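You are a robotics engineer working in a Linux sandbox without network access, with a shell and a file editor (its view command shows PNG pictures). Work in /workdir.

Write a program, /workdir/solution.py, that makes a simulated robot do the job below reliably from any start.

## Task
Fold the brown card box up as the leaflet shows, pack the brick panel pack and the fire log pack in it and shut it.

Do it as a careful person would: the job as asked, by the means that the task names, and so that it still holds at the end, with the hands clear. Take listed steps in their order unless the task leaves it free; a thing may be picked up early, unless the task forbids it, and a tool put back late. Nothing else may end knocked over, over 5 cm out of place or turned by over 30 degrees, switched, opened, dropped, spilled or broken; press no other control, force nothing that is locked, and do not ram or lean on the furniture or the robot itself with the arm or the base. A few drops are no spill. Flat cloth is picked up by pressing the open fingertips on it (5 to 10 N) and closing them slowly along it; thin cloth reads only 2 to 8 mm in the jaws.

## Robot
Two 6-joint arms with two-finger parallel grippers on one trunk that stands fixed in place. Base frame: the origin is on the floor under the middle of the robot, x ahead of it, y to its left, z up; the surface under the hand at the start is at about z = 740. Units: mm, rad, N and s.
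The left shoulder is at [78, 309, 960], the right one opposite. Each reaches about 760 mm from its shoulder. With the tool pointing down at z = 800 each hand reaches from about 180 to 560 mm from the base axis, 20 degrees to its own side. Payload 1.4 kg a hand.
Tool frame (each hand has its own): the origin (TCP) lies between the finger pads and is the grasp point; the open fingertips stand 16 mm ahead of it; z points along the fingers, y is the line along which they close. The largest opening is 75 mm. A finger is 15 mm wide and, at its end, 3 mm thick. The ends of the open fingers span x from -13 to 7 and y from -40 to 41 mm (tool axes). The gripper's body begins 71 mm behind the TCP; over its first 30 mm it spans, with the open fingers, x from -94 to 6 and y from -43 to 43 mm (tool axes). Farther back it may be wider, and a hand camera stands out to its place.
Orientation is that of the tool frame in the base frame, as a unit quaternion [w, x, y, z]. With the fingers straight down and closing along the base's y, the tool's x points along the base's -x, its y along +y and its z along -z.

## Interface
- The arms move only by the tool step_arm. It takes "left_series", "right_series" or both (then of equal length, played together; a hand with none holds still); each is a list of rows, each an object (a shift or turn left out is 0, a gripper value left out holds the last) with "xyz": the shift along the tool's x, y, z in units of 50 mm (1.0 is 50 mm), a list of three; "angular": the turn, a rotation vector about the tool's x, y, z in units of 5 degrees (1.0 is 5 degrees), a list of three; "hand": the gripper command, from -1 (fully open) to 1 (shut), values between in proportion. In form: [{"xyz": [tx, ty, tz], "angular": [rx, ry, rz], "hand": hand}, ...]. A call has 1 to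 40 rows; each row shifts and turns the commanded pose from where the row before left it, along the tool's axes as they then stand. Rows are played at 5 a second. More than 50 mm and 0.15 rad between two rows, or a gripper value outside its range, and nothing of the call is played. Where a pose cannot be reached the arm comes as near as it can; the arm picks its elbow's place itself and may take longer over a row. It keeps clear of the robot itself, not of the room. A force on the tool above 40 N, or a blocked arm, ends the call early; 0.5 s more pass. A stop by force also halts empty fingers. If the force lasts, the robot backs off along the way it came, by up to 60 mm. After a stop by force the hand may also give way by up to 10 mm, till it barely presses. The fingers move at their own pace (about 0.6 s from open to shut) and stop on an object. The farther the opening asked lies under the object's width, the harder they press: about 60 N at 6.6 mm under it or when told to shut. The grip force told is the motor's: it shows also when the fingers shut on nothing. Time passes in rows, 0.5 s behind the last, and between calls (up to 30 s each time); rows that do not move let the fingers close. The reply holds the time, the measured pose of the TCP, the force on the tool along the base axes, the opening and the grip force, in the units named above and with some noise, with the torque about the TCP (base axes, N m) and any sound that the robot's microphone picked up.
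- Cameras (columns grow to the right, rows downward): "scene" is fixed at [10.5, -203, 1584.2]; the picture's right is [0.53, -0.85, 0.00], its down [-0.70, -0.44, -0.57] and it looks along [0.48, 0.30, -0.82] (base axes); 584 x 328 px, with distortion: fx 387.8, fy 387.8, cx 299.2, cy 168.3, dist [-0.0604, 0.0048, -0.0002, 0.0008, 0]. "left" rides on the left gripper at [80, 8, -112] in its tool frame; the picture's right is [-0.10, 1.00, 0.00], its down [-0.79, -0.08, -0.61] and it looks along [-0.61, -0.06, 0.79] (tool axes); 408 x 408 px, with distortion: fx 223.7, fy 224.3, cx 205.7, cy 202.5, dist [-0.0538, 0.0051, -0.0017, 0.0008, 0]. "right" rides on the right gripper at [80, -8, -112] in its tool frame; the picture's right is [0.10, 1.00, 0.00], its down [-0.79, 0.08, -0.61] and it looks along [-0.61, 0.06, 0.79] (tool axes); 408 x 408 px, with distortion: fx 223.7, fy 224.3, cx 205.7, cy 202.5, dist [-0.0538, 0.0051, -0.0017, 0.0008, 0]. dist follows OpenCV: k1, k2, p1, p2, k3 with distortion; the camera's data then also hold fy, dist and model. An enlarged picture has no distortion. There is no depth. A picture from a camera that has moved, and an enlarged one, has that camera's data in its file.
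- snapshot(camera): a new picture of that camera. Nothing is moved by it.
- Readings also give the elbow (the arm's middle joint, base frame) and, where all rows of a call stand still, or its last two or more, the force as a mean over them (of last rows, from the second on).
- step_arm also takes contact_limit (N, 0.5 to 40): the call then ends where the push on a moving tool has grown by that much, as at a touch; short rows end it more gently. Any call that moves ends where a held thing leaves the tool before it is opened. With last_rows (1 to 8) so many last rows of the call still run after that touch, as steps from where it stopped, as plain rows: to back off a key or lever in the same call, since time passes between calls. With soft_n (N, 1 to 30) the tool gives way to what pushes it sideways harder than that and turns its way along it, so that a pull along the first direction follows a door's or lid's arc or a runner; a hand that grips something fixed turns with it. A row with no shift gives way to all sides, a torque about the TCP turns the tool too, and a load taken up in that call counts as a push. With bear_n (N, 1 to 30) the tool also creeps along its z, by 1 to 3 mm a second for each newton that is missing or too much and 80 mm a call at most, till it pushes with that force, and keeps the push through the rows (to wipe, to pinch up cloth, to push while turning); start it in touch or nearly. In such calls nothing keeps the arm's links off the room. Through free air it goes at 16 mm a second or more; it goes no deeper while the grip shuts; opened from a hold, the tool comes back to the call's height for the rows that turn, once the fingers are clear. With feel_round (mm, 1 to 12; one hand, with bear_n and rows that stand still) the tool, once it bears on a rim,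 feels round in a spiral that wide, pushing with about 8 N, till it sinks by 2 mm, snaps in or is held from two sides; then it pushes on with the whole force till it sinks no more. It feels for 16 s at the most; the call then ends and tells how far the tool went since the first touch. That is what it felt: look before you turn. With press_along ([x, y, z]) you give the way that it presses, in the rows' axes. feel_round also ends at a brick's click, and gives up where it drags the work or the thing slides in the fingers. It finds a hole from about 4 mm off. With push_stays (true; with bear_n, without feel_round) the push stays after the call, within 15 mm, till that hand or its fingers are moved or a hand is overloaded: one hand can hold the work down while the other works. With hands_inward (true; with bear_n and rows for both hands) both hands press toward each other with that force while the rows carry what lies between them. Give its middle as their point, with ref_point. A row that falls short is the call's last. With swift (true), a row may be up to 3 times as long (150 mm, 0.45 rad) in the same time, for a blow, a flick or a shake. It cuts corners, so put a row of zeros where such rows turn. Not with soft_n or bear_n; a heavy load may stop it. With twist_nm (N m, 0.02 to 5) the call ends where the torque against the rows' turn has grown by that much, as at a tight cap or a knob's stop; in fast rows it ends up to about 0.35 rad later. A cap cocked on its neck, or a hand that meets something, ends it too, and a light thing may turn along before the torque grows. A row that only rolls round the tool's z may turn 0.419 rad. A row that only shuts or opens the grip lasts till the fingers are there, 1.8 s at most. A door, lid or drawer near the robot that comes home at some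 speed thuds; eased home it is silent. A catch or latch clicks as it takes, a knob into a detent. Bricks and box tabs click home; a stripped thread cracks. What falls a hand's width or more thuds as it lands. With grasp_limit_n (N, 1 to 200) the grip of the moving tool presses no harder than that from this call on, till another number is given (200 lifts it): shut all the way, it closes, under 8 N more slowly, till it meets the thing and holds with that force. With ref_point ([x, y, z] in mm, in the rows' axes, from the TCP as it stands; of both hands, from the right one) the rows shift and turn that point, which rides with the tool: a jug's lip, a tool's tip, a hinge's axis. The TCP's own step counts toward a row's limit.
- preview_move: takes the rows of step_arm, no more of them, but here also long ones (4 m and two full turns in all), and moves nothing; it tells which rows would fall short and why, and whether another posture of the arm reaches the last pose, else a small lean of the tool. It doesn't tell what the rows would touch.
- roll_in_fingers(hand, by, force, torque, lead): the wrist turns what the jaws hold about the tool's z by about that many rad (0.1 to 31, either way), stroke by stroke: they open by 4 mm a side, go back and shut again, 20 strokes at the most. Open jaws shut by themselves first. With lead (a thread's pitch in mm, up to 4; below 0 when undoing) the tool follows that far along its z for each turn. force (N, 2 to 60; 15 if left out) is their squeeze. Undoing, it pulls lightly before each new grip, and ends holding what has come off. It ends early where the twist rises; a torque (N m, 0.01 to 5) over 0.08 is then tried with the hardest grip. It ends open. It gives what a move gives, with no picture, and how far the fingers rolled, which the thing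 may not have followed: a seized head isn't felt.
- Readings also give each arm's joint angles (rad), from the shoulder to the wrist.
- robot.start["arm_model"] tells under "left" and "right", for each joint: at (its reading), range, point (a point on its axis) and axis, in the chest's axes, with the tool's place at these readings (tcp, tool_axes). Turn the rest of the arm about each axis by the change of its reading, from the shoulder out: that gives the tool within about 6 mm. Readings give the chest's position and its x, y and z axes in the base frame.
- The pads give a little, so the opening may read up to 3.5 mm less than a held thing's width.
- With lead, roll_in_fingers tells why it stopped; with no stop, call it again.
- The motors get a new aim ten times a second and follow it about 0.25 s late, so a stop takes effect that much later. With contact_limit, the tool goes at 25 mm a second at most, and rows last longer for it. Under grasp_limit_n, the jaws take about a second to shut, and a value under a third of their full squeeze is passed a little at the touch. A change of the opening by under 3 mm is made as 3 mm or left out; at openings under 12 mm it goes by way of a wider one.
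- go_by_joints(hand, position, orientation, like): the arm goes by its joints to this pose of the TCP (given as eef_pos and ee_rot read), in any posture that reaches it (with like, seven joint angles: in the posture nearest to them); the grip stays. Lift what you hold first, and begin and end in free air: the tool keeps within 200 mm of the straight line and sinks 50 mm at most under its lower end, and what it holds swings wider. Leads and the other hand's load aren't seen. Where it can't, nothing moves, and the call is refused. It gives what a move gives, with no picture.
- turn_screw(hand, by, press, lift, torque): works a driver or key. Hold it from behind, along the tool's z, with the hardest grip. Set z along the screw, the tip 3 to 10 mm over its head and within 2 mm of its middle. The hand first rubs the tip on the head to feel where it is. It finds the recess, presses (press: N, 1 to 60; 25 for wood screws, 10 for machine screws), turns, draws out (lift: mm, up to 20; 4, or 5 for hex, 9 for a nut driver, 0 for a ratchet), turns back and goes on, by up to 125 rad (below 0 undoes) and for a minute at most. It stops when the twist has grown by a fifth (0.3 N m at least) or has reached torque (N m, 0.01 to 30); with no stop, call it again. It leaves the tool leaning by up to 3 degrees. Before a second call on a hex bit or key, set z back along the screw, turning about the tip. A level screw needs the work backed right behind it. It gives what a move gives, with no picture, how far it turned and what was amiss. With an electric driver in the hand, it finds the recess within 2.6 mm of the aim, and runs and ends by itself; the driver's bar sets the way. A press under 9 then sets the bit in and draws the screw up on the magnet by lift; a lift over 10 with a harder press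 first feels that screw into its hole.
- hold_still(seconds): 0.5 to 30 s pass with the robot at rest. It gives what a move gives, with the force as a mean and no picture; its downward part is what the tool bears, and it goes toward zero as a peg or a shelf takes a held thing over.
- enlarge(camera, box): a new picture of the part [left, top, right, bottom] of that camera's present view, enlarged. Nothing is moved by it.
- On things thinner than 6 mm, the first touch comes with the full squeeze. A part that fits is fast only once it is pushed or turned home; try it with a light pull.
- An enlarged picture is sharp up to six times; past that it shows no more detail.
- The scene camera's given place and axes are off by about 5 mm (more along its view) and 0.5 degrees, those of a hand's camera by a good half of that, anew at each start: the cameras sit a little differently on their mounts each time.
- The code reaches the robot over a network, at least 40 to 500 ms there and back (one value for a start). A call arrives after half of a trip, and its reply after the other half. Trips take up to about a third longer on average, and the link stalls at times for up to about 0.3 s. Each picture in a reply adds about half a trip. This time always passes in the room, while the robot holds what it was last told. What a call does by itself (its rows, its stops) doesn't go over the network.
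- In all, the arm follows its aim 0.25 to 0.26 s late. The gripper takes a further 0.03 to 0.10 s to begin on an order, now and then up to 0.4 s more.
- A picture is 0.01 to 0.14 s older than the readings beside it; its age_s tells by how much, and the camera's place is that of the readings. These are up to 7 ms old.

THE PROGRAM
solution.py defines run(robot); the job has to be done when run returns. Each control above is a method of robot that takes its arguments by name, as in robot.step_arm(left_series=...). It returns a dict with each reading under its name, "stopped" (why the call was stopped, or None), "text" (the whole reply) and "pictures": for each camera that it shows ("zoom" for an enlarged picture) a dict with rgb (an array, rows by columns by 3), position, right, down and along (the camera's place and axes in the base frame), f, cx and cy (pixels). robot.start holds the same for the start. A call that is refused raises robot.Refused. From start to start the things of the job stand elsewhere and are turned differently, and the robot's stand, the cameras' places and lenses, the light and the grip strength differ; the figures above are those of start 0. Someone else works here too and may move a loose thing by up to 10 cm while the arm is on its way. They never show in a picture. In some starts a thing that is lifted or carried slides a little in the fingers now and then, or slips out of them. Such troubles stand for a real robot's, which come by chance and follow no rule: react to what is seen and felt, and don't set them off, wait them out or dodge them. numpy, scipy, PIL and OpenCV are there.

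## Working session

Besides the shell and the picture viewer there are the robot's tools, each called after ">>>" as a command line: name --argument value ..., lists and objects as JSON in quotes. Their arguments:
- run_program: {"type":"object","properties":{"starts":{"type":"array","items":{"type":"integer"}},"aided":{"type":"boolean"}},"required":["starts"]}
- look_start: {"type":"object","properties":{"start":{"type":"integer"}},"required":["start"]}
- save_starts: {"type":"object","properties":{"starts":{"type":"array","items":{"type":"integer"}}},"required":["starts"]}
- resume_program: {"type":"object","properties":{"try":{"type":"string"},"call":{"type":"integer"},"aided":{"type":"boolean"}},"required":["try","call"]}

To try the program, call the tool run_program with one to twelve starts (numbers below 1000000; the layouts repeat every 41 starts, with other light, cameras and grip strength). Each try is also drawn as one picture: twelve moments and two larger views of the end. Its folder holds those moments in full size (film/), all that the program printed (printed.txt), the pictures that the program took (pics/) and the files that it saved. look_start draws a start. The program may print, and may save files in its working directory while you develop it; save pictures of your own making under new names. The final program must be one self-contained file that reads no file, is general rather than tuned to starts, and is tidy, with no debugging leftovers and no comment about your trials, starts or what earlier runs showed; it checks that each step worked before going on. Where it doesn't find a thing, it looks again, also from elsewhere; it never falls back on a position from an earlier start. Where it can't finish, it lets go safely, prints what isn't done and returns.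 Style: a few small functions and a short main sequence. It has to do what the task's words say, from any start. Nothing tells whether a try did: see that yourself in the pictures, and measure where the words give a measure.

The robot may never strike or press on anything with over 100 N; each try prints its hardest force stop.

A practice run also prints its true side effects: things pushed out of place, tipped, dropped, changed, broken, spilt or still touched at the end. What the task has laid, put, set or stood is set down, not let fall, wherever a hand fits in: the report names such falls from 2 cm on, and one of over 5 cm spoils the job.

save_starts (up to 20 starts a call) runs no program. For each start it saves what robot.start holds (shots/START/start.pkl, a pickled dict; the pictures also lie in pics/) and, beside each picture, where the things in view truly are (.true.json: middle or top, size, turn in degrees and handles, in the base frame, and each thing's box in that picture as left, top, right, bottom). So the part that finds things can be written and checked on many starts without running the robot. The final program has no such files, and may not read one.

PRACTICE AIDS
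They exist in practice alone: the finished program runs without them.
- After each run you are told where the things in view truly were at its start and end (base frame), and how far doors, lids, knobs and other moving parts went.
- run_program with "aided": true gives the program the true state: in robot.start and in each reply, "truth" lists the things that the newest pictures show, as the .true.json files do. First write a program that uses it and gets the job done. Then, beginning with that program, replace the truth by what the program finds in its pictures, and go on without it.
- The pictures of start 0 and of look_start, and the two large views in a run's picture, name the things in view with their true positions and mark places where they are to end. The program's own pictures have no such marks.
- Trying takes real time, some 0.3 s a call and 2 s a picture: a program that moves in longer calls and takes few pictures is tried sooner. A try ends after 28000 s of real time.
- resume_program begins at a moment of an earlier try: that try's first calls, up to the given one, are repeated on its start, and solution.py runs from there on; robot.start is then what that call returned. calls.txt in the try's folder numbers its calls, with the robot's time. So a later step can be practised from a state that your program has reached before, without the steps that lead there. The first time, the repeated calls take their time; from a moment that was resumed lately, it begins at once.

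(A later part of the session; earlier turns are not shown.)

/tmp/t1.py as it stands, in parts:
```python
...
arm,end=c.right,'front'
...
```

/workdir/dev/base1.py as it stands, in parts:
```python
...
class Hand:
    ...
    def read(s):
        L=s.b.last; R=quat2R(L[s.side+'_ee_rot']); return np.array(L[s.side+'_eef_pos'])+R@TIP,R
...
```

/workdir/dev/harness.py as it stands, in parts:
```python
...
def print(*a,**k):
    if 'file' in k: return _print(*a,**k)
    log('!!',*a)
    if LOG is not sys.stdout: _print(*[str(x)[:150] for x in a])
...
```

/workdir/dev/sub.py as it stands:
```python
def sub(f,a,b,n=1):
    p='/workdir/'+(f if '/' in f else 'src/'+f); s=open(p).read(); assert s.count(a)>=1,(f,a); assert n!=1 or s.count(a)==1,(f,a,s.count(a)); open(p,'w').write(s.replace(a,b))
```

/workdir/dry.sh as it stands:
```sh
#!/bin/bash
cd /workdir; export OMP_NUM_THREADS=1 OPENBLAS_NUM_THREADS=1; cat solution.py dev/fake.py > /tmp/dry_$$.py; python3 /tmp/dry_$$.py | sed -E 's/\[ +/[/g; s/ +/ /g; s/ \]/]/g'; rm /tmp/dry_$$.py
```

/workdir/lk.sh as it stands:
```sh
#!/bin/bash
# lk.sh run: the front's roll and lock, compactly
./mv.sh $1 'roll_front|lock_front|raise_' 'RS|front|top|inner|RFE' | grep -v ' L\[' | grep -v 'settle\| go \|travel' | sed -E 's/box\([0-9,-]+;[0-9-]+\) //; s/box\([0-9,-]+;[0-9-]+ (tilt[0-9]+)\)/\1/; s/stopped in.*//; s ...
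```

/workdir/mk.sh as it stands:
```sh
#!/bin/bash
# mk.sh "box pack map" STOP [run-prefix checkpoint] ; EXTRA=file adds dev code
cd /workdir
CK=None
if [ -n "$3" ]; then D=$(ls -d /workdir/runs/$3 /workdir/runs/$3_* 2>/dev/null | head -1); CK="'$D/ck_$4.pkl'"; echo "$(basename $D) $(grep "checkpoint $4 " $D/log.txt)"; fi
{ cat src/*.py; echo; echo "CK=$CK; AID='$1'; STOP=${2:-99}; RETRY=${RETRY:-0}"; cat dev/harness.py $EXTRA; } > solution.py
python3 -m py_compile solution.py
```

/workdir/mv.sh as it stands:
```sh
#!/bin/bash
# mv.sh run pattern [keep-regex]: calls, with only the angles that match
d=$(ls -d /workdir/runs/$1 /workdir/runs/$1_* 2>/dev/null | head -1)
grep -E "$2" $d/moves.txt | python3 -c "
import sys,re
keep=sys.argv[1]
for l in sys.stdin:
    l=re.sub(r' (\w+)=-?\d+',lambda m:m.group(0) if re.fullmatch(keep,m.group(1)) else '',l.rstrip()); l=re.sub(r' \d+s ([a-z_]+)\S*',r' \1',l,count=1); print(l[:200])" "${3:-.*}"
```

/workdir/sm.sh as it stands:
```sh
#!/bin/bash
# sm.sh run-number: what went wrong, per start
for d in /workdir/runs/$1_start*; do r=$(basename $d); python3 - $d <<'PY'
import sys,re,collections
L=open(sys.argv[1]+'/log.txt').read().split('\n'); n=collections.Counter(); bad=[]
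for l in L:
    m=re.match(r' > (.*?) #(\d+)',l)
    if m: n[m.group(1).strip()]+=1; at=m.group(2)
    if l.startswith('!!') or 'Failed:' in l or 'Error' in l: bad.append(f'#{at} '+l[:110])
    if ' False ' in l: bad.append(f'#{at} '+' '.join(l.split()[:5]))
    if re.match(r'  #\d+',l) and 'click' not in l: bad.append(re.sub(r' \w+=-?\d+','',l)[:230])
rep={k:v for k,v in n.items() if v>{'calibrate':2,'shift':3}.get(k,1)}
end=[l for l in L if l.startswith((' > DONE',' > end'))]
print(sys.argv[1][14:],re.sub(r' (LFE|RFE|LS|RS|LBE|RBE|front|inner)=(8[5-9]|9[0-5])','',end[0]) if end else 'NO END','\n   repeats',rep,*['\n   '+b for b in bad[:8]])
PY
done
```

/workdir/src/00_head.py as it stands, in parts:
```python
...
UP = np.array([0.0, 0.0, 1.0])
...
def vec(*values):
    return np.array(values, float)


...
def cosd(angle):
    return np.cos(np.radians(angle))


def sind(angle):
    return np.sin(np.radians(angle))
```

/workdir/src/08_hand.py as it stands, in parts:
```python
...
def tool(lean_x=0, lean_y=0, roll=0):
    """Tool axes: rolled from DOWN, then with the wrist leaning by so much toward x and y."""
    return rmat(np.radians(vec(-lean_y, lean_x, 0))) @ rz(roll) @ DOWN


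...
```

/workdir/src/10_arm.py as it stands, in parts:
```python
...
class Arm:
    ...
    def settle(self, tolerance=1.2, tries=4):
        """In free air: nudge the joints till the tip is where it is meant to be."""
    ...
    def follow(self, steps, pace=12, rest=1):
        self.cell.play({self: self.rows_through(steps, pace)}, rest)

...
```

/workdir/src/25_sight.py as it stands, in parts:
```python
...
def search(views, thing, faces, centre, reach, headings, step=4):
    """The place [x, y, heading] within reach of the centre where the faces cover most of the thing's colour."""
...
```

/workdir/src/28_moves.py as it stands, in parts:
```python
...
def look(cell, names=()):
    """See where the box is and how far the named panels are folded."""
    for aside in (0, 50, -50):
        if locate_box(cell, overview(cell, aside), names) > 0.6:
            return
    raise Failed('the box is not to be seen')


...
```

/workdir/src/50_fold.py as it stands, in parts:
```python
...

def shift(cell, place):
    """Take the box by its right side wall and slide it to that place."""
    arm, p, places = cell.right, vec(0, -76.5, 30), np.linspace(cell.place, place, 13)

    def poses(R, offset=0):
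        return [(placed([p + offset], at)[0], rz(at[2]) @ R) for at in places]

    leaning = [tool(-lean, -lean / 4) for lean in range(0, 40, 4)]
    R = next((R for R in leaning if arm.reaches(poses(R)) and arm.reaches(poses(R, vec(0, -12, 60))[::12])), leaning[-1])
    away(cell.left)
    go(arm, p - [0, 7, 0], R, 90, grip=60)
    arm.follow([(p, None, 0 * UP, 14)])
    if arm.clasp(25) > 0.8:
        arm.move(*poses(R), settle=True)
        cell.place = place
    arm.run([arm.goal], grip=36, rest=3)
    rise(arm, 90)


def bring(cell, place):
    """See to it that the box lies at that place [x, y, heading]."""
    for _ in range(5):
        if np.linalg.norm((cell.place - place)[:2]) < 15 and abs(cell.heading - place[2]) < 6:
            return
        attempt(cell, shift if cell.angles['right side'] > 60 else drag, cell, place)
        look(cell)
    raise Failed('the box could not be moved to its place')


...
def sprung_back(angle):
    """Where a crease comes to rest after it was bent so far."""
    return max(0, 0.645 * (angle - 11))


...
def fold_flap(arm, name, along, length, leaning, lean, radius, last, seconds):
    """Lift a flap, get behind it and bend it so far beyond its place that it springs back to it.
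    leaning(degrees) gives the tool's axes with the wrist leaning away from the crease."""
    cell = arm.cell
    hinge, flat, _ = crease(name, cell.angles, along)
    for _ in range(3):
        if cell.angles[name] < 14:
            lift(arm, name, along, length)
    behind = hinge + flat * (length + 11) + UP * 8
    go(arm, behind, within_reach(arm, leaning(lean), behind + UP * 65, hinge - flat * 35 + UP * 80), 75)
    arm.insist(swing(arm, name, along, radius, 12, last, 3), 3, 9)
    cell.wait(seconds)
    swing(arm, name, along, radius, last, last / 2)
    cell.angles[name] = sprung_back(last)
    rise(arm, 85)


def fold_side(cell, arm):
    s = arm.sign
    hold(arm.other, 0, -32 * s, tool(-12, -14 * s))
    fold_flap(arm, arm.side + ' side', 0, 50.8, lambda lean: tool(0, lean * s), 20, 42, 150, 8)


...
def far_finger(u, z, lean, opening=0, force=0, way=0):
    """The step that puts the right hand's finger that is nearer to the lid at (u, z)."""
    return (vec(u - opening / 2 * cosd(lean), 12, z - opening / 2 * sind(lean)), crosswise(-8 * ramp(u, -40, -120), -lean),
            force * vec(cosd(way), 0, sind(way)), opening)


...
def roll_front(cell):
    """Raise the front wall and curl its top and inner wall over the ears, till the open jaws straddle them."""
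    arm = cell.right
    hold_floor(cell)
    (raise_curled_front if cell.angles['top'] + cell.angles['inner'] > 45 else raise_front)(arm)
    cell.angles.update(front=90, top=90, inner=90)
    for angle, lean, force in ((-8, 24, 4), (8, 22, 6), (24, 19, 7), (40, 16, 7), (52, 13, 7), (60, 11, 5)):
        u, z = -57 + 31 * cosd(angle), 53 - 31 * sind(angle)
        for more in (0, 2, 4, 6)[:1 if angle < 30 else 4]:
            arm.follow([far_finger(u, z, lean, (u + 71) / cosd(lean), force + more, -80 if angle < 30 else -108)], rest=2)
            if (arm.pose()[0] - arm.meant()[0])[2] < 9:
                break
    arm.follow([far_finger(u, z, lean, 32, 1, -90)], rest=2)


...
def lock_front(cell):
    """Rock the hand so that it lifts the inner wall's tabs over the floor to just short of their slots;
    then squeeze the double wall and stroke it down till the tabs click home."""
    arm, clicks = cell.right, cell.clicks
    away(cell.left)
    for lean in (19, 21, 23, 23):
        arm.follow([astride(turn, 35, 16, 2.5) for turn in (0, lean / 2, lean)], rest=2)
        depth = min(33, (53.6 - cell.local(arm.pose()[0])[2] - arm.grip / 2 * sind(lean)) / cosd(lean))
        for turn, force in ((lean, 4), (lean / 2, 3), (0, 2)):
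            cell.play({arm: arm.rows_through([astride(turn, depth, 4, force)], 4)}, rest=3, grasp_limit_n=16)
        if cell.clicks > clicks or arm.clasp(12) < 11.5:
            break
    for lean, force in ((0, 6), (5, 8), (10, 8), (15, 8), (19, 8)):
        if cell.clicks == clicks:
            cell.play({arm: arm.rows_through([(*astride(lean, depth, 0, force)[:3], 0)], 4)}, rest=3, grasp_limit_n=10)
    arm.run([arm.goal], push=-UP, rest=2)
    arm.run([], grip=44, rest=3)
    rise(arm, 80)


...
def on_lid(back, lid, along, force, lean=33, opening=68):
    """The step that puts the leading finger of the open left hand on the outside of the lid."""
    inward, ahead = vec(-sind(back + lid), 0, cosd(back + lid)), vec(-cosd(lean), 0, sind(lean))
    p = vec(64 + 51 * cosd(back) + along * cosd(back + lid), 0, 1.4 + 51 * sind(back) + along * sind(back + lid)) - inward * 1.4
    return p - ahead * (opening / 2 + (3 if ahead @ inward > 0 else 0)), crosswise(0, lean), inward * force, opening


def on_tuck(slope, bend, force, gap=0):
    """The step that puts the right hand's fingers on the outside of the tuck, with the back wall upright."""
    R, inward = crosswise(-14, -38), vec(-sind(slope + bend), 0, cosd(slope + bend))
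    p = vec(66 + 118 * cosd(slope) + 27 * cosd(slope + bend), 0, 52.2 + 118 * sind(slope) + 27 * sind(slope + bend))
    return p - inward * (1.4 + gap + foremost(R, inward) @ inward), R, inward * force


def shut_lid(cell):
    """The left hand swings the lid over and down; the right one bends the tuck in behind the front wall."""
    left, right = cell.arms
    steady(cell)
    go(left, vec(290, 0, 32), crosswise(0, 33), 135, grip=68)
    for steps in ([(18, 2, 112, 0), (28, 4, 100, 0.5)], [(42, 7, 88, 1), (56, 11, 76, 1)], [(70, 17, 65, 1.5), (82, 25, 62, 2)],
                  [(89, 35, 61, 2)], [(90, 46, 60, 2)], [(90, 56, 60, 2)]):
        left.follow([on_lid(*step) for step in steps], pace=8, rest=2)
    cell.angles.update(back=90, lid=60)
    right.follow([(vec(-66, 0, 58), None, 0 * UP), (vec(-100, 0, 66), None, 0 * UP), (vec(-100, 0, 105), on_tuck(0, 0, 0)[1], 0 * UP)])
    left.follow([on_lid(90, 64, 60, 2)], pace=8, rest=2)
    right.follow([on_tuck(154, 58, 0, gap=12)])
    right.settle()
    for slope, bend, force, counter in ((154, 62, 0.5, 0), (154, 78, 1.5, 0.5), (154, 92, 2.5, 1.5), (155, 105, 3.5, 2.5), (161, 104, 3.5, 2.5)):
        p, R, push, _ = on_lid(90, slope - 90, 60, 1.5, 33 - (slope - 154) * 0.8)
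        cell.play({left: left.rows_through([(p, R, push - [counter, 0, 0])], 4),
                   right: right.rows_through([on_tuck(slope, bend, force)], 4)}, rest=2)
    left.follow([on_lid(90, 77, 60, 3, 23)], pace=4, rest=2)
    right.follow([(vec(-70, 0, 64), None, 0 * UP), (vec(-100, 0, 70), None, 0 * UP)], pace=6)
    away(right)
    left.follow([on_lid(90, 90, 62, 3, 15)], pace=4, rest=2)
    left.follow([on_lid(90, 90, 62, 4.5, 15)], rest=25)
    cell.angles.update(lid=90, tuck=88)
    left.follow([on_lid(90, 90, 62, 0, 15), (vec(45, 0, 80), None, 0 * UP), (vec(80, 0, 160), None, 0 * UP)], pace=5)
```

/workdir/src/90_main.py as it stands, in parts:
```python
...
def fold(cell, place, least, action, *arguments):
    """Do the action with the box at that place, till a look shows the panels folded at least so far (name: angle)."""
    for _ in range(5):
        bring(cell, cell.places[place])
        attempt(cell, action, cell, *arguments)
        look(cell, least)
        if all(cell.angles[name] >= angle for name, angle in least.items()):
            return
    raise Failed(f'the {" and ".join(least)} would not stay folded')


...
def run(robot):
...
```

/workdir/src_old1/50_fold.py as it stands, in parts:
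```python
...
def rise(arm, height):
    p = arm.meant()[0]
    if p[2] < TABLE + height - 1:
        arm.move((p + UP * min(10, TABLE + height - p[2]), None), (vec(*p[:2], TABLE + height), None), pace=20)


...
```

>>> resume_program --try "074_start11" --call 457 --aided true

```text
start 11: the program ran to its end; ended at 939 s after 46 calls; force stops 0; side effects: none; picture: runs/077_start11/film.png
truly, at the start (base frame, mm): brown card box middle [421.0, 23.0, 741.0], turned -110.0 degrees; brick panel pack middle [457.0, -202.0, 748.0], turned 163.0 degrees; brown card box inside top [422.0, 23.0, 743.0], turned -110.0 degrees; fire log pack middle [694.0, -187.0, 748.0], turned 62.0 degrees; brass tie rod middle [555.0, -359.0, 836.0], turned 90.0 degrees; brown card box left front ear middle [371.0, 150.0, 741.0], turned to -0.0 degrees (shut 90.0, open 0.0); stair tread middle [532.0, -470.0, 773.0], turned 96.0 degrees; brown card box left side middle [456.0, 119.0, 741.0], turned to -0.0 degrees (shut 90.0, open 0.0); stair tread middle [596.0, -468.0, 773.0], turned 95.0 degrees
truly, at the end (base frame, mm): brown card box middle [364.0, -117.0, 742.0], turned 1.0 degrees; brick panel pack middle [322.0, -529.0, 748.0], turned 109.0 degrees; brown card box inside top [364.0, -115.0, 743.0], turned 1.0 degrees; fire log pack middle [310.0, -428.0, 748.0], turned 27.0 degrees; brown card box wall top middle [365.0, -178.0, 793.0], turned to 79.6 degrees (shut 90.0, open 0.0); brown card box left side middle [287.0, -119.0, 767.0], turned to 88.8 degrees (shut 90.0, open 0.0); brown card box inner wall middle [365.0, -174.0, 769.0], turned to 99.5 degrees (shut 90.0, open 0.0); brown card box front wall middle [365.0, -181.0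, 767.0], turned to 89.5 degrees (shut 90.0, open 0.0); brown card box left back ear middle [313.0, -52.0, 768.0], turned to 79.3 degrees (shut 90.0, open 0.0); brown card box lid flap middle [358.0, 137.0, 741.0], turned to 0.0 degrees (shut 90.0, open 0.0); brown card box right side middle [441.0, -116.0, 767.0], turned to 88.8 degrees (shut 90.0, open 0.0); brown card box right back ear middle [411.0, -52.0, 768.0], turned to 82.4 degrees (shut 90.0, open 0.0); brown card box left lid wing middle [269.0, 58.0, 742.0], turned to 0.1 degrees (shut 90.0, open 0.0); brown card box lid middle [360.0, 57.0, 742.0], turned to -0.0 degrees (shut 90.0, open 0.0); brown card box back wall middle [362.0, -27.0, 742.0], turned to 0.0 degrees (shut 90.0, open 0.0); brown card box right lid wing middle [451.0, 62.0, 742.0], turned to 0.1 degrees (shut 90.0, open 0.0)
truly, parts that move: brown card box left front ear turns from 90 (shut) to 0 (open) degrees: -0 at the start, -0 to 104.4 on the way, 89.6 at the end; brown card box left side turns from 90 (shut) to 0 (open) degrees: -0 at the start, -0 to 91.1 on the way, 88.8 at the end; brown card box inner wall turns from 90 (shut) to 0 (open) degrees: 0.4 at the start, 0.4 to 109.1 on the way, 99.5 at the end; brown card box right front ear turns from 90 (shut) to 0 (open) degrees: 88.7 at the start, 88.7 to 99.1 on the way, 89.6 at the end; brown card box wall top turns from 90 (shut) to 0 (open) degrees: 1.8 at the start, 1.8 to 98.8 on the way, 79.6 at the end; brown card box left back ear turns from 90 (shut) to 0 (open) degrees: 79.5 at the start, 79.3 to 79.5 on the way, 79.3 at the end; brown card box front wall turns from 90 (shut) to 0 (open) degrees: 19.7 at the start, 19.7 to 91.4 on the way, 89.5 at the end; brown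 card box lid flap turns from 90 (shut) to 0 (open) degrees: 0 at the start, 0 to 0 on the way, 0 at the end
```

```bash
cd /workdir; ./lk.sh 077; RETRY=0 EXTRA=dev/x1.py ./mk.sh "" 9 073_start9 8
```

```text
#468 raise R[-126.5 5.9 74.2] w0.0 f49 i5 RFE89 RS82 t7
#469 raise R[-93.7 8. 81.] w61.5 f87 i6 RFE89 RS82 t8
#470 raise R[-56.8 9.4 54.5] w61.5 f91 i14 RFE99 RS83 t57
#471 roll R[-52. 9.2 54.4] w42.0 f89 i12 RFE96 RS84 t64
#472 roll R[-56.5 8.7 55.9] w26.2 f90 i9 RFE97 RS84 t64
#473 roll R[-56.1 8.9 52.4] w26.7 f90 i10 RFE98 RS85 t69
#474 roll R[-56.2 8.8 39.8] w26.2 f91 i14 RFE94 RS91 t99
#475 roll R[-57.4 7.7 50.] w26.0 f88 i6 RFE90 RS89 t85
#476 roll R[-50.6 9.8 39.6] w48.1 f90 i8 RFE92 RS89 t91
#477 roll R[-48.6 10.2 32.4] w45.1 f91 i14 RFE92 RS90 t98
#478 roll R[-53.5 10.5 26.9] w37.8 f90 i30 RFE91 RS90 t98
#479 roll R[-55.8 10.5 23.8] w34.2 f90 i42 RFE90 RS90 t98
#480 roll R[-54.1 10.2 23.4] w30.4 f90 i45 RFE90 RS90 t98
#481 roll R[-52.8 10.5 24.3] w30.4 f90 i42 RFE90 RS90 t98
#484 lock R[-55.3 11.2 15.7] w39.1 f90 i57 RFE90 RS90 t98
#485 lock R[-56.5 10.2 16.7] w33.6 f90 i67 RFE90 RS90 t92
#486 lock R[-57.4 10.4 18.9] w22.1 f90 i84 RFE90 RS90 t80
#487 lock R[-57.7 10.4 19.6] w13.9 f89 i100 RFE90 RS88 t73
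#488 clasp R[-57.5 10.4 19.7] w8.8 f90 i109 RFE90 RS88 t71
#489 lock R[-58.2 10.8 19.] w8.8 f90 i109 RFE90 RS88 t71
#490 lock R[-57.8 10.8 18.5] w9.2 f90 i106 RFE90 RS88 t74
#491 lock R[-56.8 10. 17.7] w11.8 f90 i101 RFE90 RS89 t79
#492 lock R[-57.4 10.4 16.8] w14.1 f90 i101 RFE90 RS89 t79 click, click
#493 lock R[-57.8 10.6 15.5] w16.2 f90 i101 RFE90 RS89 t79
#494 lock R[-58.1 12.4 4.5] w18.1 f90 i101 RFE90 RS89 t80
#495 lock R[-59.7 11.1 21.1] w12.8 tilt7 f90 i101 RFE90 RS89 t80
#496 lock R[-63.3 11.2 22.1] w43.9 f90 i100 RFE90 RS89 t80
#497 rise R[-64.4 10.6 82.7] w43.9 f90 i100 RFE90 RS89 t80
073_start9 == checkpoint 8 call 477 909s
```

>>> resume_program --try "073_start9" --call 477 --aided true

```text
start 9: the program ran to its end; ended at 991 s after 44 calls; force stops 0; side effects: none; picture: runs/078_start9/film.png
truly, at the start (base frame, mm): brown card box middle [381.0, 49.0, 741.0], turned -50.0 degrees; brick panel pack middle [590.0, -63.0, 748.0], turned 35.0 degrees; brown card box inside top [383.0, 50.0, 743.0], turned -50.0 degrees; fire log pack middle [463.0, -139.0, 748.0], turned 76.0 degrees; brown card box left side middle [316.0, 128.0, 741.0], turned to -0.0 degrees (shut 90.0, open 0.0); stair tread middle [434.0, -642.0, 773.0], turned -94.0 degrees; brown card box left front ear middle [247.0, 70.0, 741.0], turned to -0.0 degrees (shut 90.0, open 0.0); brown card box left back ear middle [384.0, 185.0, 741.0], turned to 0.0 degrees (shut 90.0, open 0.0); brown card box front wall middle [312.0, -8.0, 741.0], turned to -0.0 degrees (shut 90.0, open 0.0); brown card box back wall middle [450.0, 107.0, 741.0], turned to -0.0 degrees (shut 90.0, open 0.0); stair tread middle [500.0, -638.0, 773.0], turned -85.0 degrees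; brown card box wall top middle [290.0, -27.0, 741.0], turned to -0.0 degrees (shut 90.0, open 0.0); brown card box left lid wing middle [459.0, 233.0, 741.0], turned to 0.0 degrees (shut 90.0, open 0.0); stair floor board middle [525.0, -480.0, 771.0], turned -90.0 degrees; brown card box inner wall middle [268.0, -45.0, 741.0], turned to -0.0 degrees (shut 90.0, open 0.0); stair tread middle [433.0, -320.0, 773.0], turned 96.0 degrees
truly, at the end (base frame, mm): brown card box middle [317.0, 35.0, 742.0], turned 1.0 degrees; brick panel pack middle [269.0, -283.0, 748.0], turned 15.0 degrees; brown card box inside top [317.0, 37.0, 743.0], turned 1.0 degrees; fire log pack middle [304.0, -372.0, 748.0], turned 37.0 degrees; brass tie rod middle [455.0, -208.0, 836.0], turned 90.0 degrees; brown card box wall top middle [318.0, -26.0, 793.0], turned to 79.4 degrees (shut 90.0, open 0.0); brown card box front wall middle [318.0, -29.0, 767.0], turned to 89.5 degrees (shut 90.0, open 0.0); brown card box inner wall middle [318.0, -22.0, 769.0], turned to 99.7 degrees (shut 90.0, open 0.0); brown card box left front ear middle [271.0, -26.0, 768.0], turned to 89.6 degrees (shut 90.0, open 0.0); brown card box lid middle [315.0, 210.0, 742.0], turned to -0.0 degrees (shut 90.0, open 0.0); brown card box lid flap middle [314.0, 289.0, 741.0], turned to 0.0 degrees (shut 90.0, open 0.0); brown card box left back ear middle [268.0, 101.0, 768.0], turned to 79.6 degrees (shut 90.0, open 0.0); brown card box left lid wing middle [224.0, 211.0, 742.0], turned to 0.1 degrees (shut 90.0, open 0.0); brown card box right back ear middle [365.0, 97.0, 768.0], turned to 88.7 degrees (shut 90.0, open 0.0); brown card box left side middle [240.0, 34.0, 767.0], turned to 88.8 degrees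 (shut 90.0, open 0.0); brown card box right lid wing middle [406.0, 214.0, 742.0], turned to 0.1 degrees (shut 90.0, open 0.0)
truly, parts that move: brown card box left side turns from 90 (shut) to 0 (open) degrees: -0 at the start, -0 to 90.4 on the way, 88.8 at the end; brown card box left front ear turns from 90 (shut) to 0 (open) degrees: -0 at the start, -0 to 92.9 on the way, 89.6 at the end; brown card box left back ear turns from 90 (shut) to 0 (open) degrees: 0 at the start, 0 to 79.8 on the way, 79.6 at the end; brown card box front wall turns from 90 (shut) to 0 (open) degrees: -0 at the start, -0 to 90.6 on the way, 89.5 at the end; brown card box back wall turns from 90 (shut) to 0 (open) degrees: -0 at the start, -0.6 to 6.3 on the way, -0 at the end; brown card box wall top turns from 90 (shut) to 0 (open) degrees: -0 at the start, -0 to 98.6 on the way, 79.4 at the end; brown card box left lid wing turns from 90 (shut) to 0 (open) degrees: 0 at the start, 0 to 0.1 on the way, 0.1 at the end; brown card box inner wall turns from 90 (shut) to 0 (open) degrees: -0 at the start, -0 to 105.8 on the way, 99.7 at the end
```

```bash
cd /workdir; ./lk.sh 078
```

```text
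#485 raise R[-123. 3.8 75.9] w0.0 f50 i4 RFE89 RS87 t8
#486 raise R[-93.6 4.7 82.9] w62.1 f86 i6 RFE89 RS87 t10
#487 raise R[-56. 7.6 53.7] w62.1 f90 i13 RFE90 RS88 t60
#488 roll R[-51.6 5.3 54.3] w39.7 f88 i11 RFE89 RS88 t68
#489 roll R[-54.6 5.2 56.4] w26.6 f90 i8 RFE91 RS88 t64
#490 roll R[-54.5 5.6 50.] w26.9 f90 i9 RFE92 RS88 t78
#491 roll R[-56.6 6. 39.] w26.6 f91 i17 RFE91 RS90 t99
#492 roll R[-55.6 6.2 49.3] w26.6 f87 i9 RFE89 RS89 t86
#493 roll R[-50.2 8.3 39.3] w48.6 f90 i11 RFE91 RS89 t91
#494 roll R[-47. 9. 30.6] w44.5 f90 i16 RFE91 RS90 t98
#495 roll R[-53.7 9.1 25.] w37.8 f90 i34 RFE90 RS90 t98
#496 roll R[-56.7 9.4 21.1] w33.9 f90 i47 RFE90 RS90 t98
#497 roll R[-55. 9.8 21.2] w30.1 f90 i49 RFE90 RS90 t98
#498 roll R[-52. 8.2 24.9] w29.8 f90 i44 RFE90 RS90 t97
#501 lock R[-56.5 9.1 15.7] w39.0 f89 i60 RFE90 RS90 t97
#502 lock R[-57.2 8.9 16.2] w32.6 f90 i72 RFE90 RS90 t89
#503 lock R[-57.1 8.1 18.6] w20.8 f90 i88 RFE90 RS90 t78
#504 lock R[-58.3 8.6 17.4] w13.1 f89 i103 RFE90 RS88 t71 
#506 clasp R[-57.9 9.5 17.9] w9.0 f90 i106 RFE90 RS89 t74
#507 lock R[-59. 9.4 17.3] w9.3 f90 i106 RFE90 RS89 t74
#508 lock R[-58.7 9.4 16.8] w9.9 f90 i101 RFE90 RS89 t79 click, click
#509 lock R[-59.5 9.6 16.] w12.5 f90 i101 RFE90 RS89 t80
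#510 lock R[-60.2 9.5 15.1] w15.0 f90 i101 RFE90 RS89 t80
#511 lock R[-61.2 10.4 13.6] w17.3 f90 i101 RFE90 RS89 t80
#512 lock R[-62.1 12.3 4.6] w18.9 f90 i101 RFE90 RS89 t80
#513 lock R[-57.6 12.5 19.7] w14.1 tilt6 f90 i101 RFE90 RS89 t80
#514 lock R[-57.6 11.3 21.2] w43.8 f90 i100 RFE90 RS89 t79
#515 rise R[-62.3 10.4 79.7] w43.8 f90 i100 RFE90 RS89 t79
```

```bash
cd /workdir; cat > /tmp/e1.py <<'EOF'
exec(open('dev/sub.py').read())
sub('src/50_fold.py','''    for lean, force in ((0, 6), (5, 8), (10, 8), (15, 8), (19, 8)):
        if cell.clicks == clicks:
''','''    for lean, force in ((0, 8), (5, 12), (10, 15), (14, 18), (17, 21), (17, 25), (0, 8)):
        if cell.clicks == clicks or lean == 0:
''')
sub('src/50_fold.py','''    then squeeze the double wall and stroke it down till the tabs click home."""''','''    then squeeze the double wall and lean on it, which drags the inner wall down till the tabs click home."""''')
sub('src/50_fold.py','''    for angle, lean, force in ((-8, 24, 4), (8, 22, 6), (24, 19, 7), (40, 16, 7), (52, 13, 7), (60, 11, 5)):
''','''    for u, z, force in ((-35, 60, 3), (-47, 59, 3), (-47, 55, 8), (-47, 52, 14), (-47, 54, 4)):    # crease the top well
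        arm.follow([far_finger(u, z, 24, (u + 71) / cosd(24), force, -80)], pace=6, rest=2)
    for angle, lean, force in ((8, 22, 4), (24, 19, 7), (40, 16, 7), (52, 13, 7), (60, 11, 5)):
''')
sub('src/50_fold.py','lambda lean: tool(0, lean * s), 20, 42, 150, 8)','lambda lean: tool(0, lean * s), 20, 42, 157, 8)')
sub('src/50_fold.py','''    cell.angles[name] = sprung_back(last)
    rise(arm, 85)


def fold_side''','''    cell.angles[name] = min(90, sprung_back(last))
    rise(arm, 85)


def fold_side''')
EOF
python3 /tmp/e1.py; ./mv.sh 074_start4 '^#(83[9]|8[4-7][0-9]) ' 'back|lid|tuck|LW|RW|LBE|RBE' | grep -v 'settle' | sed -E 's/ e\[[^]]*\]//g' | cut -c1-150
```

```text
#839 travel R[-58.1 0.2 82.7] w23.1 box(369,-25;91) back=23 LBE=93 LW=94 RBE=94 RW=90 tuck=55
#840 go R[-58.8 1.5 64.4] w0.0 box(369,-25;91) back=23 LBE=93 LW=94 RBE=94 RW=90 tuck=55
#845 steady R[-61.8 1.9 53.2] w0.0 box(368,-27;91) back=23 LBE=93 LW=94 RBE=94 RW=90 tuck=55
#846 travel L[290.3 -4. 137.] w68.9 box(368,-27;91) back=23 LBE=93 LW=94 RBE=94 RW=90 tuck=55
#847 go L[291.3 -2.5 35.1] w68.9 box(368,-27;91) back=23 LBE=93 LW=94 RBE=94 RW=90 tuck=55
#852 shut_lid L[226.9 -2. 57.2] w68.9 box(368,-27;91) back=23 LBE=93 LW=94 lid=2 RBE=94 RW=90 tuck=55
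#853 shut_lid L[151.5 -3.7 102.6] w68.9 box(369,-28;91) back=57 LBE=93 LW=94 lid=11 RBE=94 RW=90 tuck=55
#854 shut_lid L[82.3 2.1 92.9] w68.9 box(369,-28;91) back=90 LBE=93 LW=94 lid=8 RBE=94 RW=90 tuck=55
#855 shut_lid L[66.7 3.7 81.] w68.9 box(369,-28;91) back=91 LBE=93 LW=94 lid=26 RBE=94 RW=90 tuck=55
#856 shut_lid L[55.7 3.9 73.5] w68.9 box(369,-28;91) back=91 LBE=93 LW=94 lid=40 RBE=94 RW=90 tuck=55
#857 shut_lid L[49.1 3.6 66.3] w68.9 box(369,-28;91) back=91 LBE=93 LW=94 lid=51 RBE=94 RW=90 tuck=55
#858 shut_lid R[-101.4 -0.2 105.8] w0.0 box(371,-37;90) back=91 LBE=93 LW=94 lid=46 RBE=94 RW=90 tuck=55
#859 shut_lid L[41.5 0.7 62.6] w68.9 box(371,-37;90) back=91 LBE=93 LW=94 lid=54 RBE=94 RW=90 tuck=55
#860 shut_lid R[-81.8 3.4 95.1] w0.0 box(371,-37;90) back=91 LBE=93 LW=94 lid=54 RBE=94 RW=90 tuck=64
#865 shut_lid L[41.6 -0.3 65.1] w68.9 R[-65.2 2.1 86.5] w0.0 box(372,-38;90) back=91 LBE=93 LW=94 lid=49 RBE=94 RW=90 tuck=95
#866 shut_lid L[41.4 -0.1 65.3] w68.9 R[-58. 2. 82.2] w0.0 box(372,-39;90) back=91 LBE=93 LW=94 lid=49 RBE=94 RW=90 tuck=106
#867 shut_lid L[37.6 0.1 65.6] w68.9 R[-50.5 3.1 78.5] w0.0 box(371,-41;90) back=91 LBE=93 LW=94 lid=49 RBE=94 RW=90 tuck=121
#868 shut_lid L[35.1 0.7 65.4] w68.9 R[-42.9 3.2 76.5] w0.0 box(371,-43;90) back=91 LBE=93 LW=94 lid=50 RBE=94 RW=90 tuck=134
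#869 shut_lid L[29.2 -0.9 65.7] w68.9 R[-45.6 1.6 69.6] w0.0 box(372,-46;91) back=91 LBE=93 LW=94 lid=54 RBE=94 RW=90 tuck=137
#870 shut_lid L[30.7 -1. 65.8] w68.9 box(372,-46;91) back=91 LBE=93 LW=94 lid=56 RBE=94 RW=90 tuck=138
#871 shut_lid R[-98.8 -1.2 72.5] w0.0 box(372,-46;91) back=91 LBE=93 LW=94 lid=64 RBE=94 RW=90 tuck=73
#872 rise R[-97.1 -3.9 99.6] w0.0 box(372,-46;91) back=91 LBE=93 LW=94 lid=65 RBE=94 RW=90 tuck=73
#873 travel R[-226.2 62.6 288.2] w74.9 box(372,-46;91) back=91 LBE=93 LW=94 lid=66 RBE=94 RW=90 tuck=73
#874 shut_lid L[32.2 -1.6 50.6] w68.9 box(372,-46;91) back=91 LBE=93 LW=94 lid=81 RBE=94 RW=90 tuck=59
#875 shut_lid L[32.6 -1.4 49.3] w68.9 box(372,-46;91) back=91 LBE=93 LW=94 lid=82 RBE=94 RW=90 tuck=53
#876 shut_lid L[79.3 1.9 156.1] w68.9 box(372,-48;91) back=51 LBE=90 LW=94 lid=48 RBE=91 RW=90 tuck=64
#877 travel R[-126.6 63.9 286.] w74.9 box(372,-48;91) back=51 LBE=90 LW=94 lid=48 RBE=91 RW=90 tuck=64
#878 travel L[203.3 61.5 286.4] w74.9 box(372,-48;91) back=51 LBE=90 LW=94 lid=48 RBE=91 RW=90 tuck=64
#879 wait box(372,-48;91) back=51 LBE=90 LW=94 lid=48 RBE=91 RW=90 tuck=64
```

```bash
cd /workdir; cat > sl.sh <<'EOF'
#!/bin/bash
# sl.sh run...: shut_lid, one line a run: hand u,z / box y / lid / tuck
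for r in "$@"; do d=$(ls -d runs/$r runs/${r}_* 2>/dev/null | head -1); python3 - $d <<'PY'
import sys,re
L=[l for l in open(sys.argv[1]+'/moves.txt') if re.search(r's (shut_lid|steady<shut)',l)]
g=lambda l,k:(re.findall(rf' {k}=(-?\d+)',l)+['0'])[0]
y0=int(re.search(r'box\(\d+,(-?\d+)',L[0])[1])
print(sys.argv[1][5:],'wings',g(L[0],'LW'),g(L[0],'RW'),'|',*[f"{g(l,'lid')}/{g(l,'tuck')}@{int(re.search(r'box.[0-9]+,(-?[0-9]+)',l)[1])-y0}" for l in L[3:]])
PY
done
EOF
chmod +x sl.sh; ./sl.sh 074_start{4,0,8,13} 073_start{5,7,9,10,17}; grep -h "box v" runs/074_start4/log.txt | tail -5;  grep -h "box v" runs/074_start0/log.txt | tail -2
```

```text
074_start4 wings 94 90 | 8/55@-1 26/55@-1 40/55@-1 51/55@-1 46/55@-10 54/55@-10 54/64@-10 49/95@-11 49/106@-12 49/121@-14 50/134@-16 54/137@-19 56/138@-19 64/73@-19 81/59@-19 82/53@-19 48/64@-21
074_start0 wings 90 88 | 10/58@0 29/58@0 42/58@0 54/58@0 53/58@-4 59/58@-6 59/59@-6 65/73@-4 68/76@0 69/91@0 69/105@0 74/106@0 81/94@4 82/94@4 93/86@4 95/85@4 95/85@4
074_start8 wings 93 89 | 11/59@0 32/59@0 46/59@0 58/59@0 57/59@-2 61/59@-7 61/59@-7 64/72@-7 70/80@-6 72/88@-4 72/105@-3 77/105@-3 78/102@-2 82/94@-1 93/86@-1 95/84@-1 95/84@-1
074_start13 wings 85 89 | 10/55@0 30/55@0 43/55@0 52/55@0 53/55@-1 59/55@-4 59/60@-4 64/74@-4 68/79@-1 69/89@-1 69/104@-1 74/107@-1 77/104@1 79/94@2 92/87@2 94/86@2 94/86@2
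073_start5 wings 90 90 | 11/53@0 29/53@0 43/53@0 52/53@0 51/53@-2 58/53@-4 58/60@-4 66/69@-3 68/82@-2 68/94@-2 67/109@-2 70/115@-2 73/114@-2 78/94@-2 92/87@-2 95/84@-1 95/84@-1
073_start7 wings 92 90 | 12/53@1 32/53@1 45/53@1 55/53@1 55/53@-1 61/53@-4 61/54@-4 66/65@-5 70/73@-3 70/87@-3 70/101@-3 75/102@-3 79/98@-1 81/94@0 94/86@0 95/84@0 95/84@0
073_start9 wings 91 90 | 11/54@0 32/54@0 46/54@0 56/54@0 56/54@-2 62/54@-6 63/54@-6 67/64@-6 72/65@-1 72/80@-1 74/94@-1 78/96@1 82/93@2 84/93@3 94/86@3 94/86@2 96/84@2
073_start10 wings 94 91 | 10/58@0 29/58@0 43/58@0 52/58@0 51/58@-3 59/58@-5 59/58@-5 62/75@-4 67/80@-3 68/92@-2 69/108@-2 72/110@-2 76/108@-2 79/94@0 92/88@0 94/86@0 94/86@0
073_start17 wings 97 90 | 11/58@0 31/58@-1 44/58@-1 55/58@-1 54/58@-5 59/58@-10 59/59@-10 68/69@-6 71/74@-2 72/88@-2 72/105@-2 77/106@-1 79/102@0 82/94@0 94/85@0 95/84@0 95/84@0
   box v41 0.71 d[-0.  -4.5 -0.8] back=24/23
   box v42 0.79 d[-5.5 -3.  -1. ] back=51/51 lid=46/48
   box v43 0.56 d[32.3 -5.   3.5] 
   box v44 0.59 d[38.2 -5.3  3.5] 
   box v45 0.47 d[30.1 -7.4  3.5] 
   box v42 0.71 d[4.5 3.5 1. ] back=28/27
   box v43 0.89 d[2.4 4.5 1. ] back=84/88 lid=93/95
```

```bash
cd /workdir; cat > /tmp/e1.py <<'EOF'
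exec(open('dev/sub.py').read())
sub('src/50_fold.py','''def on_tuck(slope, bend, force, gap=0):''','''def on_tuck(slope, bend, force, gap=0, along=27):''')
sub('src/50_fold.py','''    p = vec(66 + 118 * cosd(slope) + 27 * cosd(slope + bend), 0, 52.2 + 118 * sind(slope) + 27 * sind(slope + bend))
''','''    p = vec(66 + 118 * cosd(slope) + along * cosd(slope + bend), 0, 52.2 + 118 * sind(slope) + along * sind(slope + bend))
''')
sub('src/50_fold.py','''    right.follow([(vec(-66, 0, 58), None, 0 * UP), (vec(-100, 0, 66), None, 0 * UP), (vec(-100, 0, 105), on_tuck(0, 0, 0)[1], 0 * UP)])
    left.follow([on_lid(90, 64, 60, 2)], pace=8, rest=2)
    right.follow([on_tuck(154, 58, 0, gap=12)])
    right.settle()
''','''    right.follow([(vec(u, 0, z), None, 0 * UP) for u, z in ((-66, 58), (-108, 66), (-108, 138))])
    left.follow([on_lid(90, 65, 60, 2)], pace=8, rest=2)
    right.follow([on_tuck(154, 58, 0, gap=42, along=14)])
    right.settle()
    right.follow([on_tuck(154, 58, 0.5, along=18)], pace=6, rest=2)
''')
sub('src/50_fold.py','''def bring(cell, place):
    """See to it that the box lies at that place [x, y, heading]."""''','''def bring(cell, place, loose=()):
    """See to it that the box lies at that place [x, y, heading]; the loose panels may move meanwhile."""''')
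sub('src/50_fold.py','''cell, place)
        look(cell)''','''cell, place)
        look(cell, loose)''')
sub('src/90_main.py','bring(cell, cell.places[place])','bring(cell, cell.places[place], least)')
EOF
python3 /tmp/e1.py; cat > dev/x2.py <<'EOF'
EOF
./mk.sh "box pack map" 99 074_start4 18; ./dry.sh | tail -8 | cut -c1-200;  RETRY=2 ./mk.sh "" 99 074_start4 18
```

```text
074_start4 == checkpoint 18 call 838 1659s
 > shut_lid {'left-tuck': 1}
 > DONE {}
074_start4 == checkpoint 18 call 838 1659s
```

>>> resume_program --try "074_start4" --call 838 --aided true

```text
start 4: the program ran to its end; ended at 1829 s after 77 calls; force stops 0; side effects: none; picture: runs/079_start4/film.png
truly, at the start (base frame, mm): brown card box middle [333.0, 20.0, 741.0], turned -105.0 degrees; brick panel pack middle [416.0, -205.0, 748.0], turned -81.0 degrees; brown card box inside top [335.0, 19.0, 743.0], turned -105.0 degrees; fire log pack middle [683.0, -135.0, 748.0], turned -118.0 degrees; brass tie rod middle [505.0, -259.0, 836.0], turned 90.0 degrees; brown card box left side middle [359.0, 118.0, 741.0], turned to -0.0 degrees (shut 90.0, open 0.0); brown card box left front ear middle [272.0, 141.0, 741.0], turned to -0.0 degrees (shut 90.0, open 0.0); brown card box front wall middle [246.0, 43.0, 741.0], turned to -0.0 degrees (shut 90.0, open 0.0); brown card box wall top middle [218.0, 50.0, 741.0], turned to -0.0 degrees (shut 90.0, open 0.0); brown card box right back ear middle [393.0, -102.0, 741.0], turned to 0.0 degrees (shut 90.0, open 0.0); brown card box left back ear middle [446.0, 95.0, 741.0], turned to 0.0 degrees (shut 90.0, open 0.0); brown card box inner wall middle [191.0, 58.0, 741.0], turned to -0.0 degrees (shut 90.0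, open 0.0); brown card box right lid wing middle [481.0, -114.0, 741.0], turned to 0.0 degrees (shut 90.0, open 0.0); brown card box back wall middle [420.0, -3.0, 741.0], turned to -0.0 degrees (shut 90.0, open 0.0); brown card box right side middle [307.0, -79.0, 741.0], turned to -0.0 degrees (shut 90.0, open 0.0); brown card box right front ear middle [220.0, -56.0, 741.0], turned to -0.0 degrees (shut 90.0, open 0.0)
truly, at the end (base frame, mm): brown card box wall top middle [372.0, -77.0, 792.0], turned to 92.6 degrees (shut 90.0, open 0.0); brass tie rod middle [505.0, -259.0, 836.0], turned 90.0 degrees; brown card box front wall middle [372.0, -80.0, 767.0], turned to 89.5 degrees (shut 90.0, open 0.0); brown card box inner wall middle [372.0, -73.0, 767.0], turned to 86.6 degrees (shut 90.0, open 0.0); brown card box lid flap middle [372.0, -69.0, 765.0], turned to 84.3 degrees (shut 90.0, open 0.0); brown card box lid middle [372.0, -9.0, 789.0], turned to 95.4 degrees (shut 90.0, open 0.0); brown card box left lid wing middle [301.0, -11.0, 770.0], turned to 92.8 degrees (shut 90.0, open 0.0); brown card box left side middle [295.0, -16.0, 767.0], turned to 89.8 degrees (shut 90.0, open 0.0); brown card box back wall middle [372.0, 49.0, 767.0], turned to 87.7 degrees (shut 90.0, open 0.0); brown card box right side middle [448.0, -16.0, 767.0], turned to 89.9 degrees (shut 90.0, open 0.0); stair tread middle [482.0, -370.0, 773.0], turned 96.0 degrees; stair tread middle [603.0, -257.0, 773.0], turned 84.0 degrees; stair tread middle [546.0, -368.0, 773.0], turned 95.0 degrees
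truly, parts that move: brown card box left side turns from 90 (shut) to 0 (open) degrees: -0 at the start, -0 to 146.1 on the way, 89.8 at the end; brown card box left front ear turns from 90 (shut) to 0 (open) degrees: -0 at the start, -27.6 to 150.4 on the way, 89.6 at the end; brown card box front wall turns from 90 (shut) to 0 (open) degrees: -0 at the start, -0.1 to 90.6 on the way, 89.5 at the end; brown card box wall top turns from 90 (shut) to 0 (open) degrees: -0 at the start, -0 to 98.5 on the way, 92.6 at the end; brown card box right back ear turns from 90 (shut) to 0 (open) degrees: 0 at the start, -24.6 to 157.4 on the way, 89.5 at the end; brown card box left back ear turns from 90 (shut) to 0 (open) degrees: 0 at the start, -27.5 to 156.3 on the way, 89.5 at the end; brown card box inner wall turns from 90 (shut) to 0 (open) degrees: -0 at the start, -0 to 104.1 on the way, 86.6 at the end; brown card box right lid wing turns from 90 (shut) to 0 (open) degrees: 0 at the start, 0 to 151.9 on the way, 88.4 at the end
```

```bash
cd /workdir; ./sl.sh 079; ./sm.sh 079;  ./mv.sh 079 'shut_lid' 'back|lid|tuck' | sed -n '17,40p' | sed -E 's/ w[0-9.]+//g' | cut -c1-170
```

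```text
079_start4 wings 94 90 | 10/55@0 29/55@0 42/55@0 53/55@0 53/55@-2 59/55@-7 60/55@-7 69/61@-7 70/61@-6 74/61@0 76/68@1 76/77@5 76/77@6 76/77@6 80/56@7 85/39@7 86/32@7 54/44@6 51/45@6 51/45@6 51/45@6 55/45@6 58/45@6 58/45@5 65/45@5 65/45@5 72/45@5 72/45@5 72/46@5 72/48@5 73/62@6 72/77@6 73/93@6 77/94@7 82/93@9 83/93@9 95/84@9 95/84@9 95/84@9
079_start4  > DONE #915 box(372,-16;90) back=88 LW=93 lid=95 RW=88 top=93 tuck=84 
   repeats {'shut_lid': 2}
#857 settle R[-77.3 -0.6 133.1] e[-1.4 -0.6 -1.8] box(370,-32;90) back=91 lid=60 tuck=55
#858 settle R[-76.3 -0.3 134.5] e[-0.4 -0.3 -0.3] box(370,-32;90) back=91 lid=60 tuck=55
#859 shut_lid R[-58.8 1.3 99.3] e[-1.8 1.3 2.2] box(371,-32;90) back=86 lid=69 tuck=61
#860 shut_lid L[39.7 0.1 59.5] e[0.5 0.1 -2.] R[-61.7 -0. 93.6] e[1.9 -0. 3.2] box(371,-31;90) back=87 lid=70 tuck=61
#861 shut_lid L[38.2 -2.4 60.] e[-1. -2.4 -1.5] R[-56.2 1.1 88.5] e[3.2 1. 3.8] box(371,-25;90) back=86 lid=74 tuck=61
#862 shut_lid L[36.2 -2.6 61.7] e[-3. -2.6 0.2] R[-55.7 1.1 82.6] e[-1.1 1. 1.8] box(371,-24;90) back=86 lid=76 tuck=68
#863 shut_lid L[39.5 -0.6 58.7] e[0.6 -0.6 -2.2] R[-49. 1.2 81.7] e[0.8 1.2 5.6] box(371,-20;90) back=86 lid=76 tuck=77
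#864 shut_lid L[40.4 -0.3 59.3] e[2.5 -0.3 1.7] R[-46.5 1.2 80.4] e[5.6 1.2 16.3] box(372,-19;91) back=86 lid=76 tuck=77
#865 shut_lid L[42.5 -0.4 60.7] e[5.3 -0.4 6.7] box(372,-19;91) back=86 lid=76 tuck=77
#866 shut_lid R[-99.7 -0.7 71.3] e[0.3 -0.7 1.3] box(371,-18;91) back=90 lid=80 tuck=56
#869 shut_lid L[38.7 3. 50.1] e[3.8 3. 5.1] box(371,-18;91) back=90 lid=85 tuck=39
#870 shut_lid L[38.9 3.8 48.8] e[4.1 3.8 3.8] box(371,-18;91) back=90 lid=86 tuck=32
#871 shut_lid L[82.6 2.4 156.5] e[2.6 2.4 -3.5] box(371,-19;91) back=55 lid=54 tuck=44
#878 go R[-57.4 1.9 64.8] e[1.5 1.9 1.7] box(371,-19;91) back=54 lid=51 tuck=45
#882 steady R[-60.3 1. 55.2] e[-1.4 1. -1.9] box(371,-19;91) back=52 lid=51 tuck=45
#883 travel L[291.1 1.5 134.4] e[1.1 1.5 -0.6] box(371,-19;91) back=52 lid=51 tuck=45
#884 go L[291.2 2.8 33.1] e[1.2 2.8 1.1] box(371,-19;91) back=52 lid=51 tuck=45
#885 settle L[291.7 -3. 32.8] e[1.7 -3. 0.9] box(371,-19;91) back=52 lid=51 tuck=45
#886 settle L[287.8 6.1 31.3] e[-2.2 6.1 -0.7] box(371,-19;91) back=52 lid=51 tuck=45
#887 settle L[289.4 -0.2 30.8] e[-0.6 -0.2 -1.2] box(371,-19;91) back=52 lid=51 tuck=45
#888 settle L[289.6 0.3 32.6] e[-0.4 0.3 0.6] box(371,-19;91) back=52 lid=51 tuck=45
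#889 shut_lid L[224.6 -1.4 59.5] e[-1. -1.4 2.5] box(371,-19;91) back=52 lid=51 tuck=45
#890 shut_lid L[152.9 1. 94.9] e[-1.7 1. 1.9] box(371,-19;91) back=52 lid=51 tuck=45
#891 shut_lid L[81.8 2.4 93.7] e[-3.6 2.4 2.3] box(371,-19;91) back=65 lid=55 tuck=45
```

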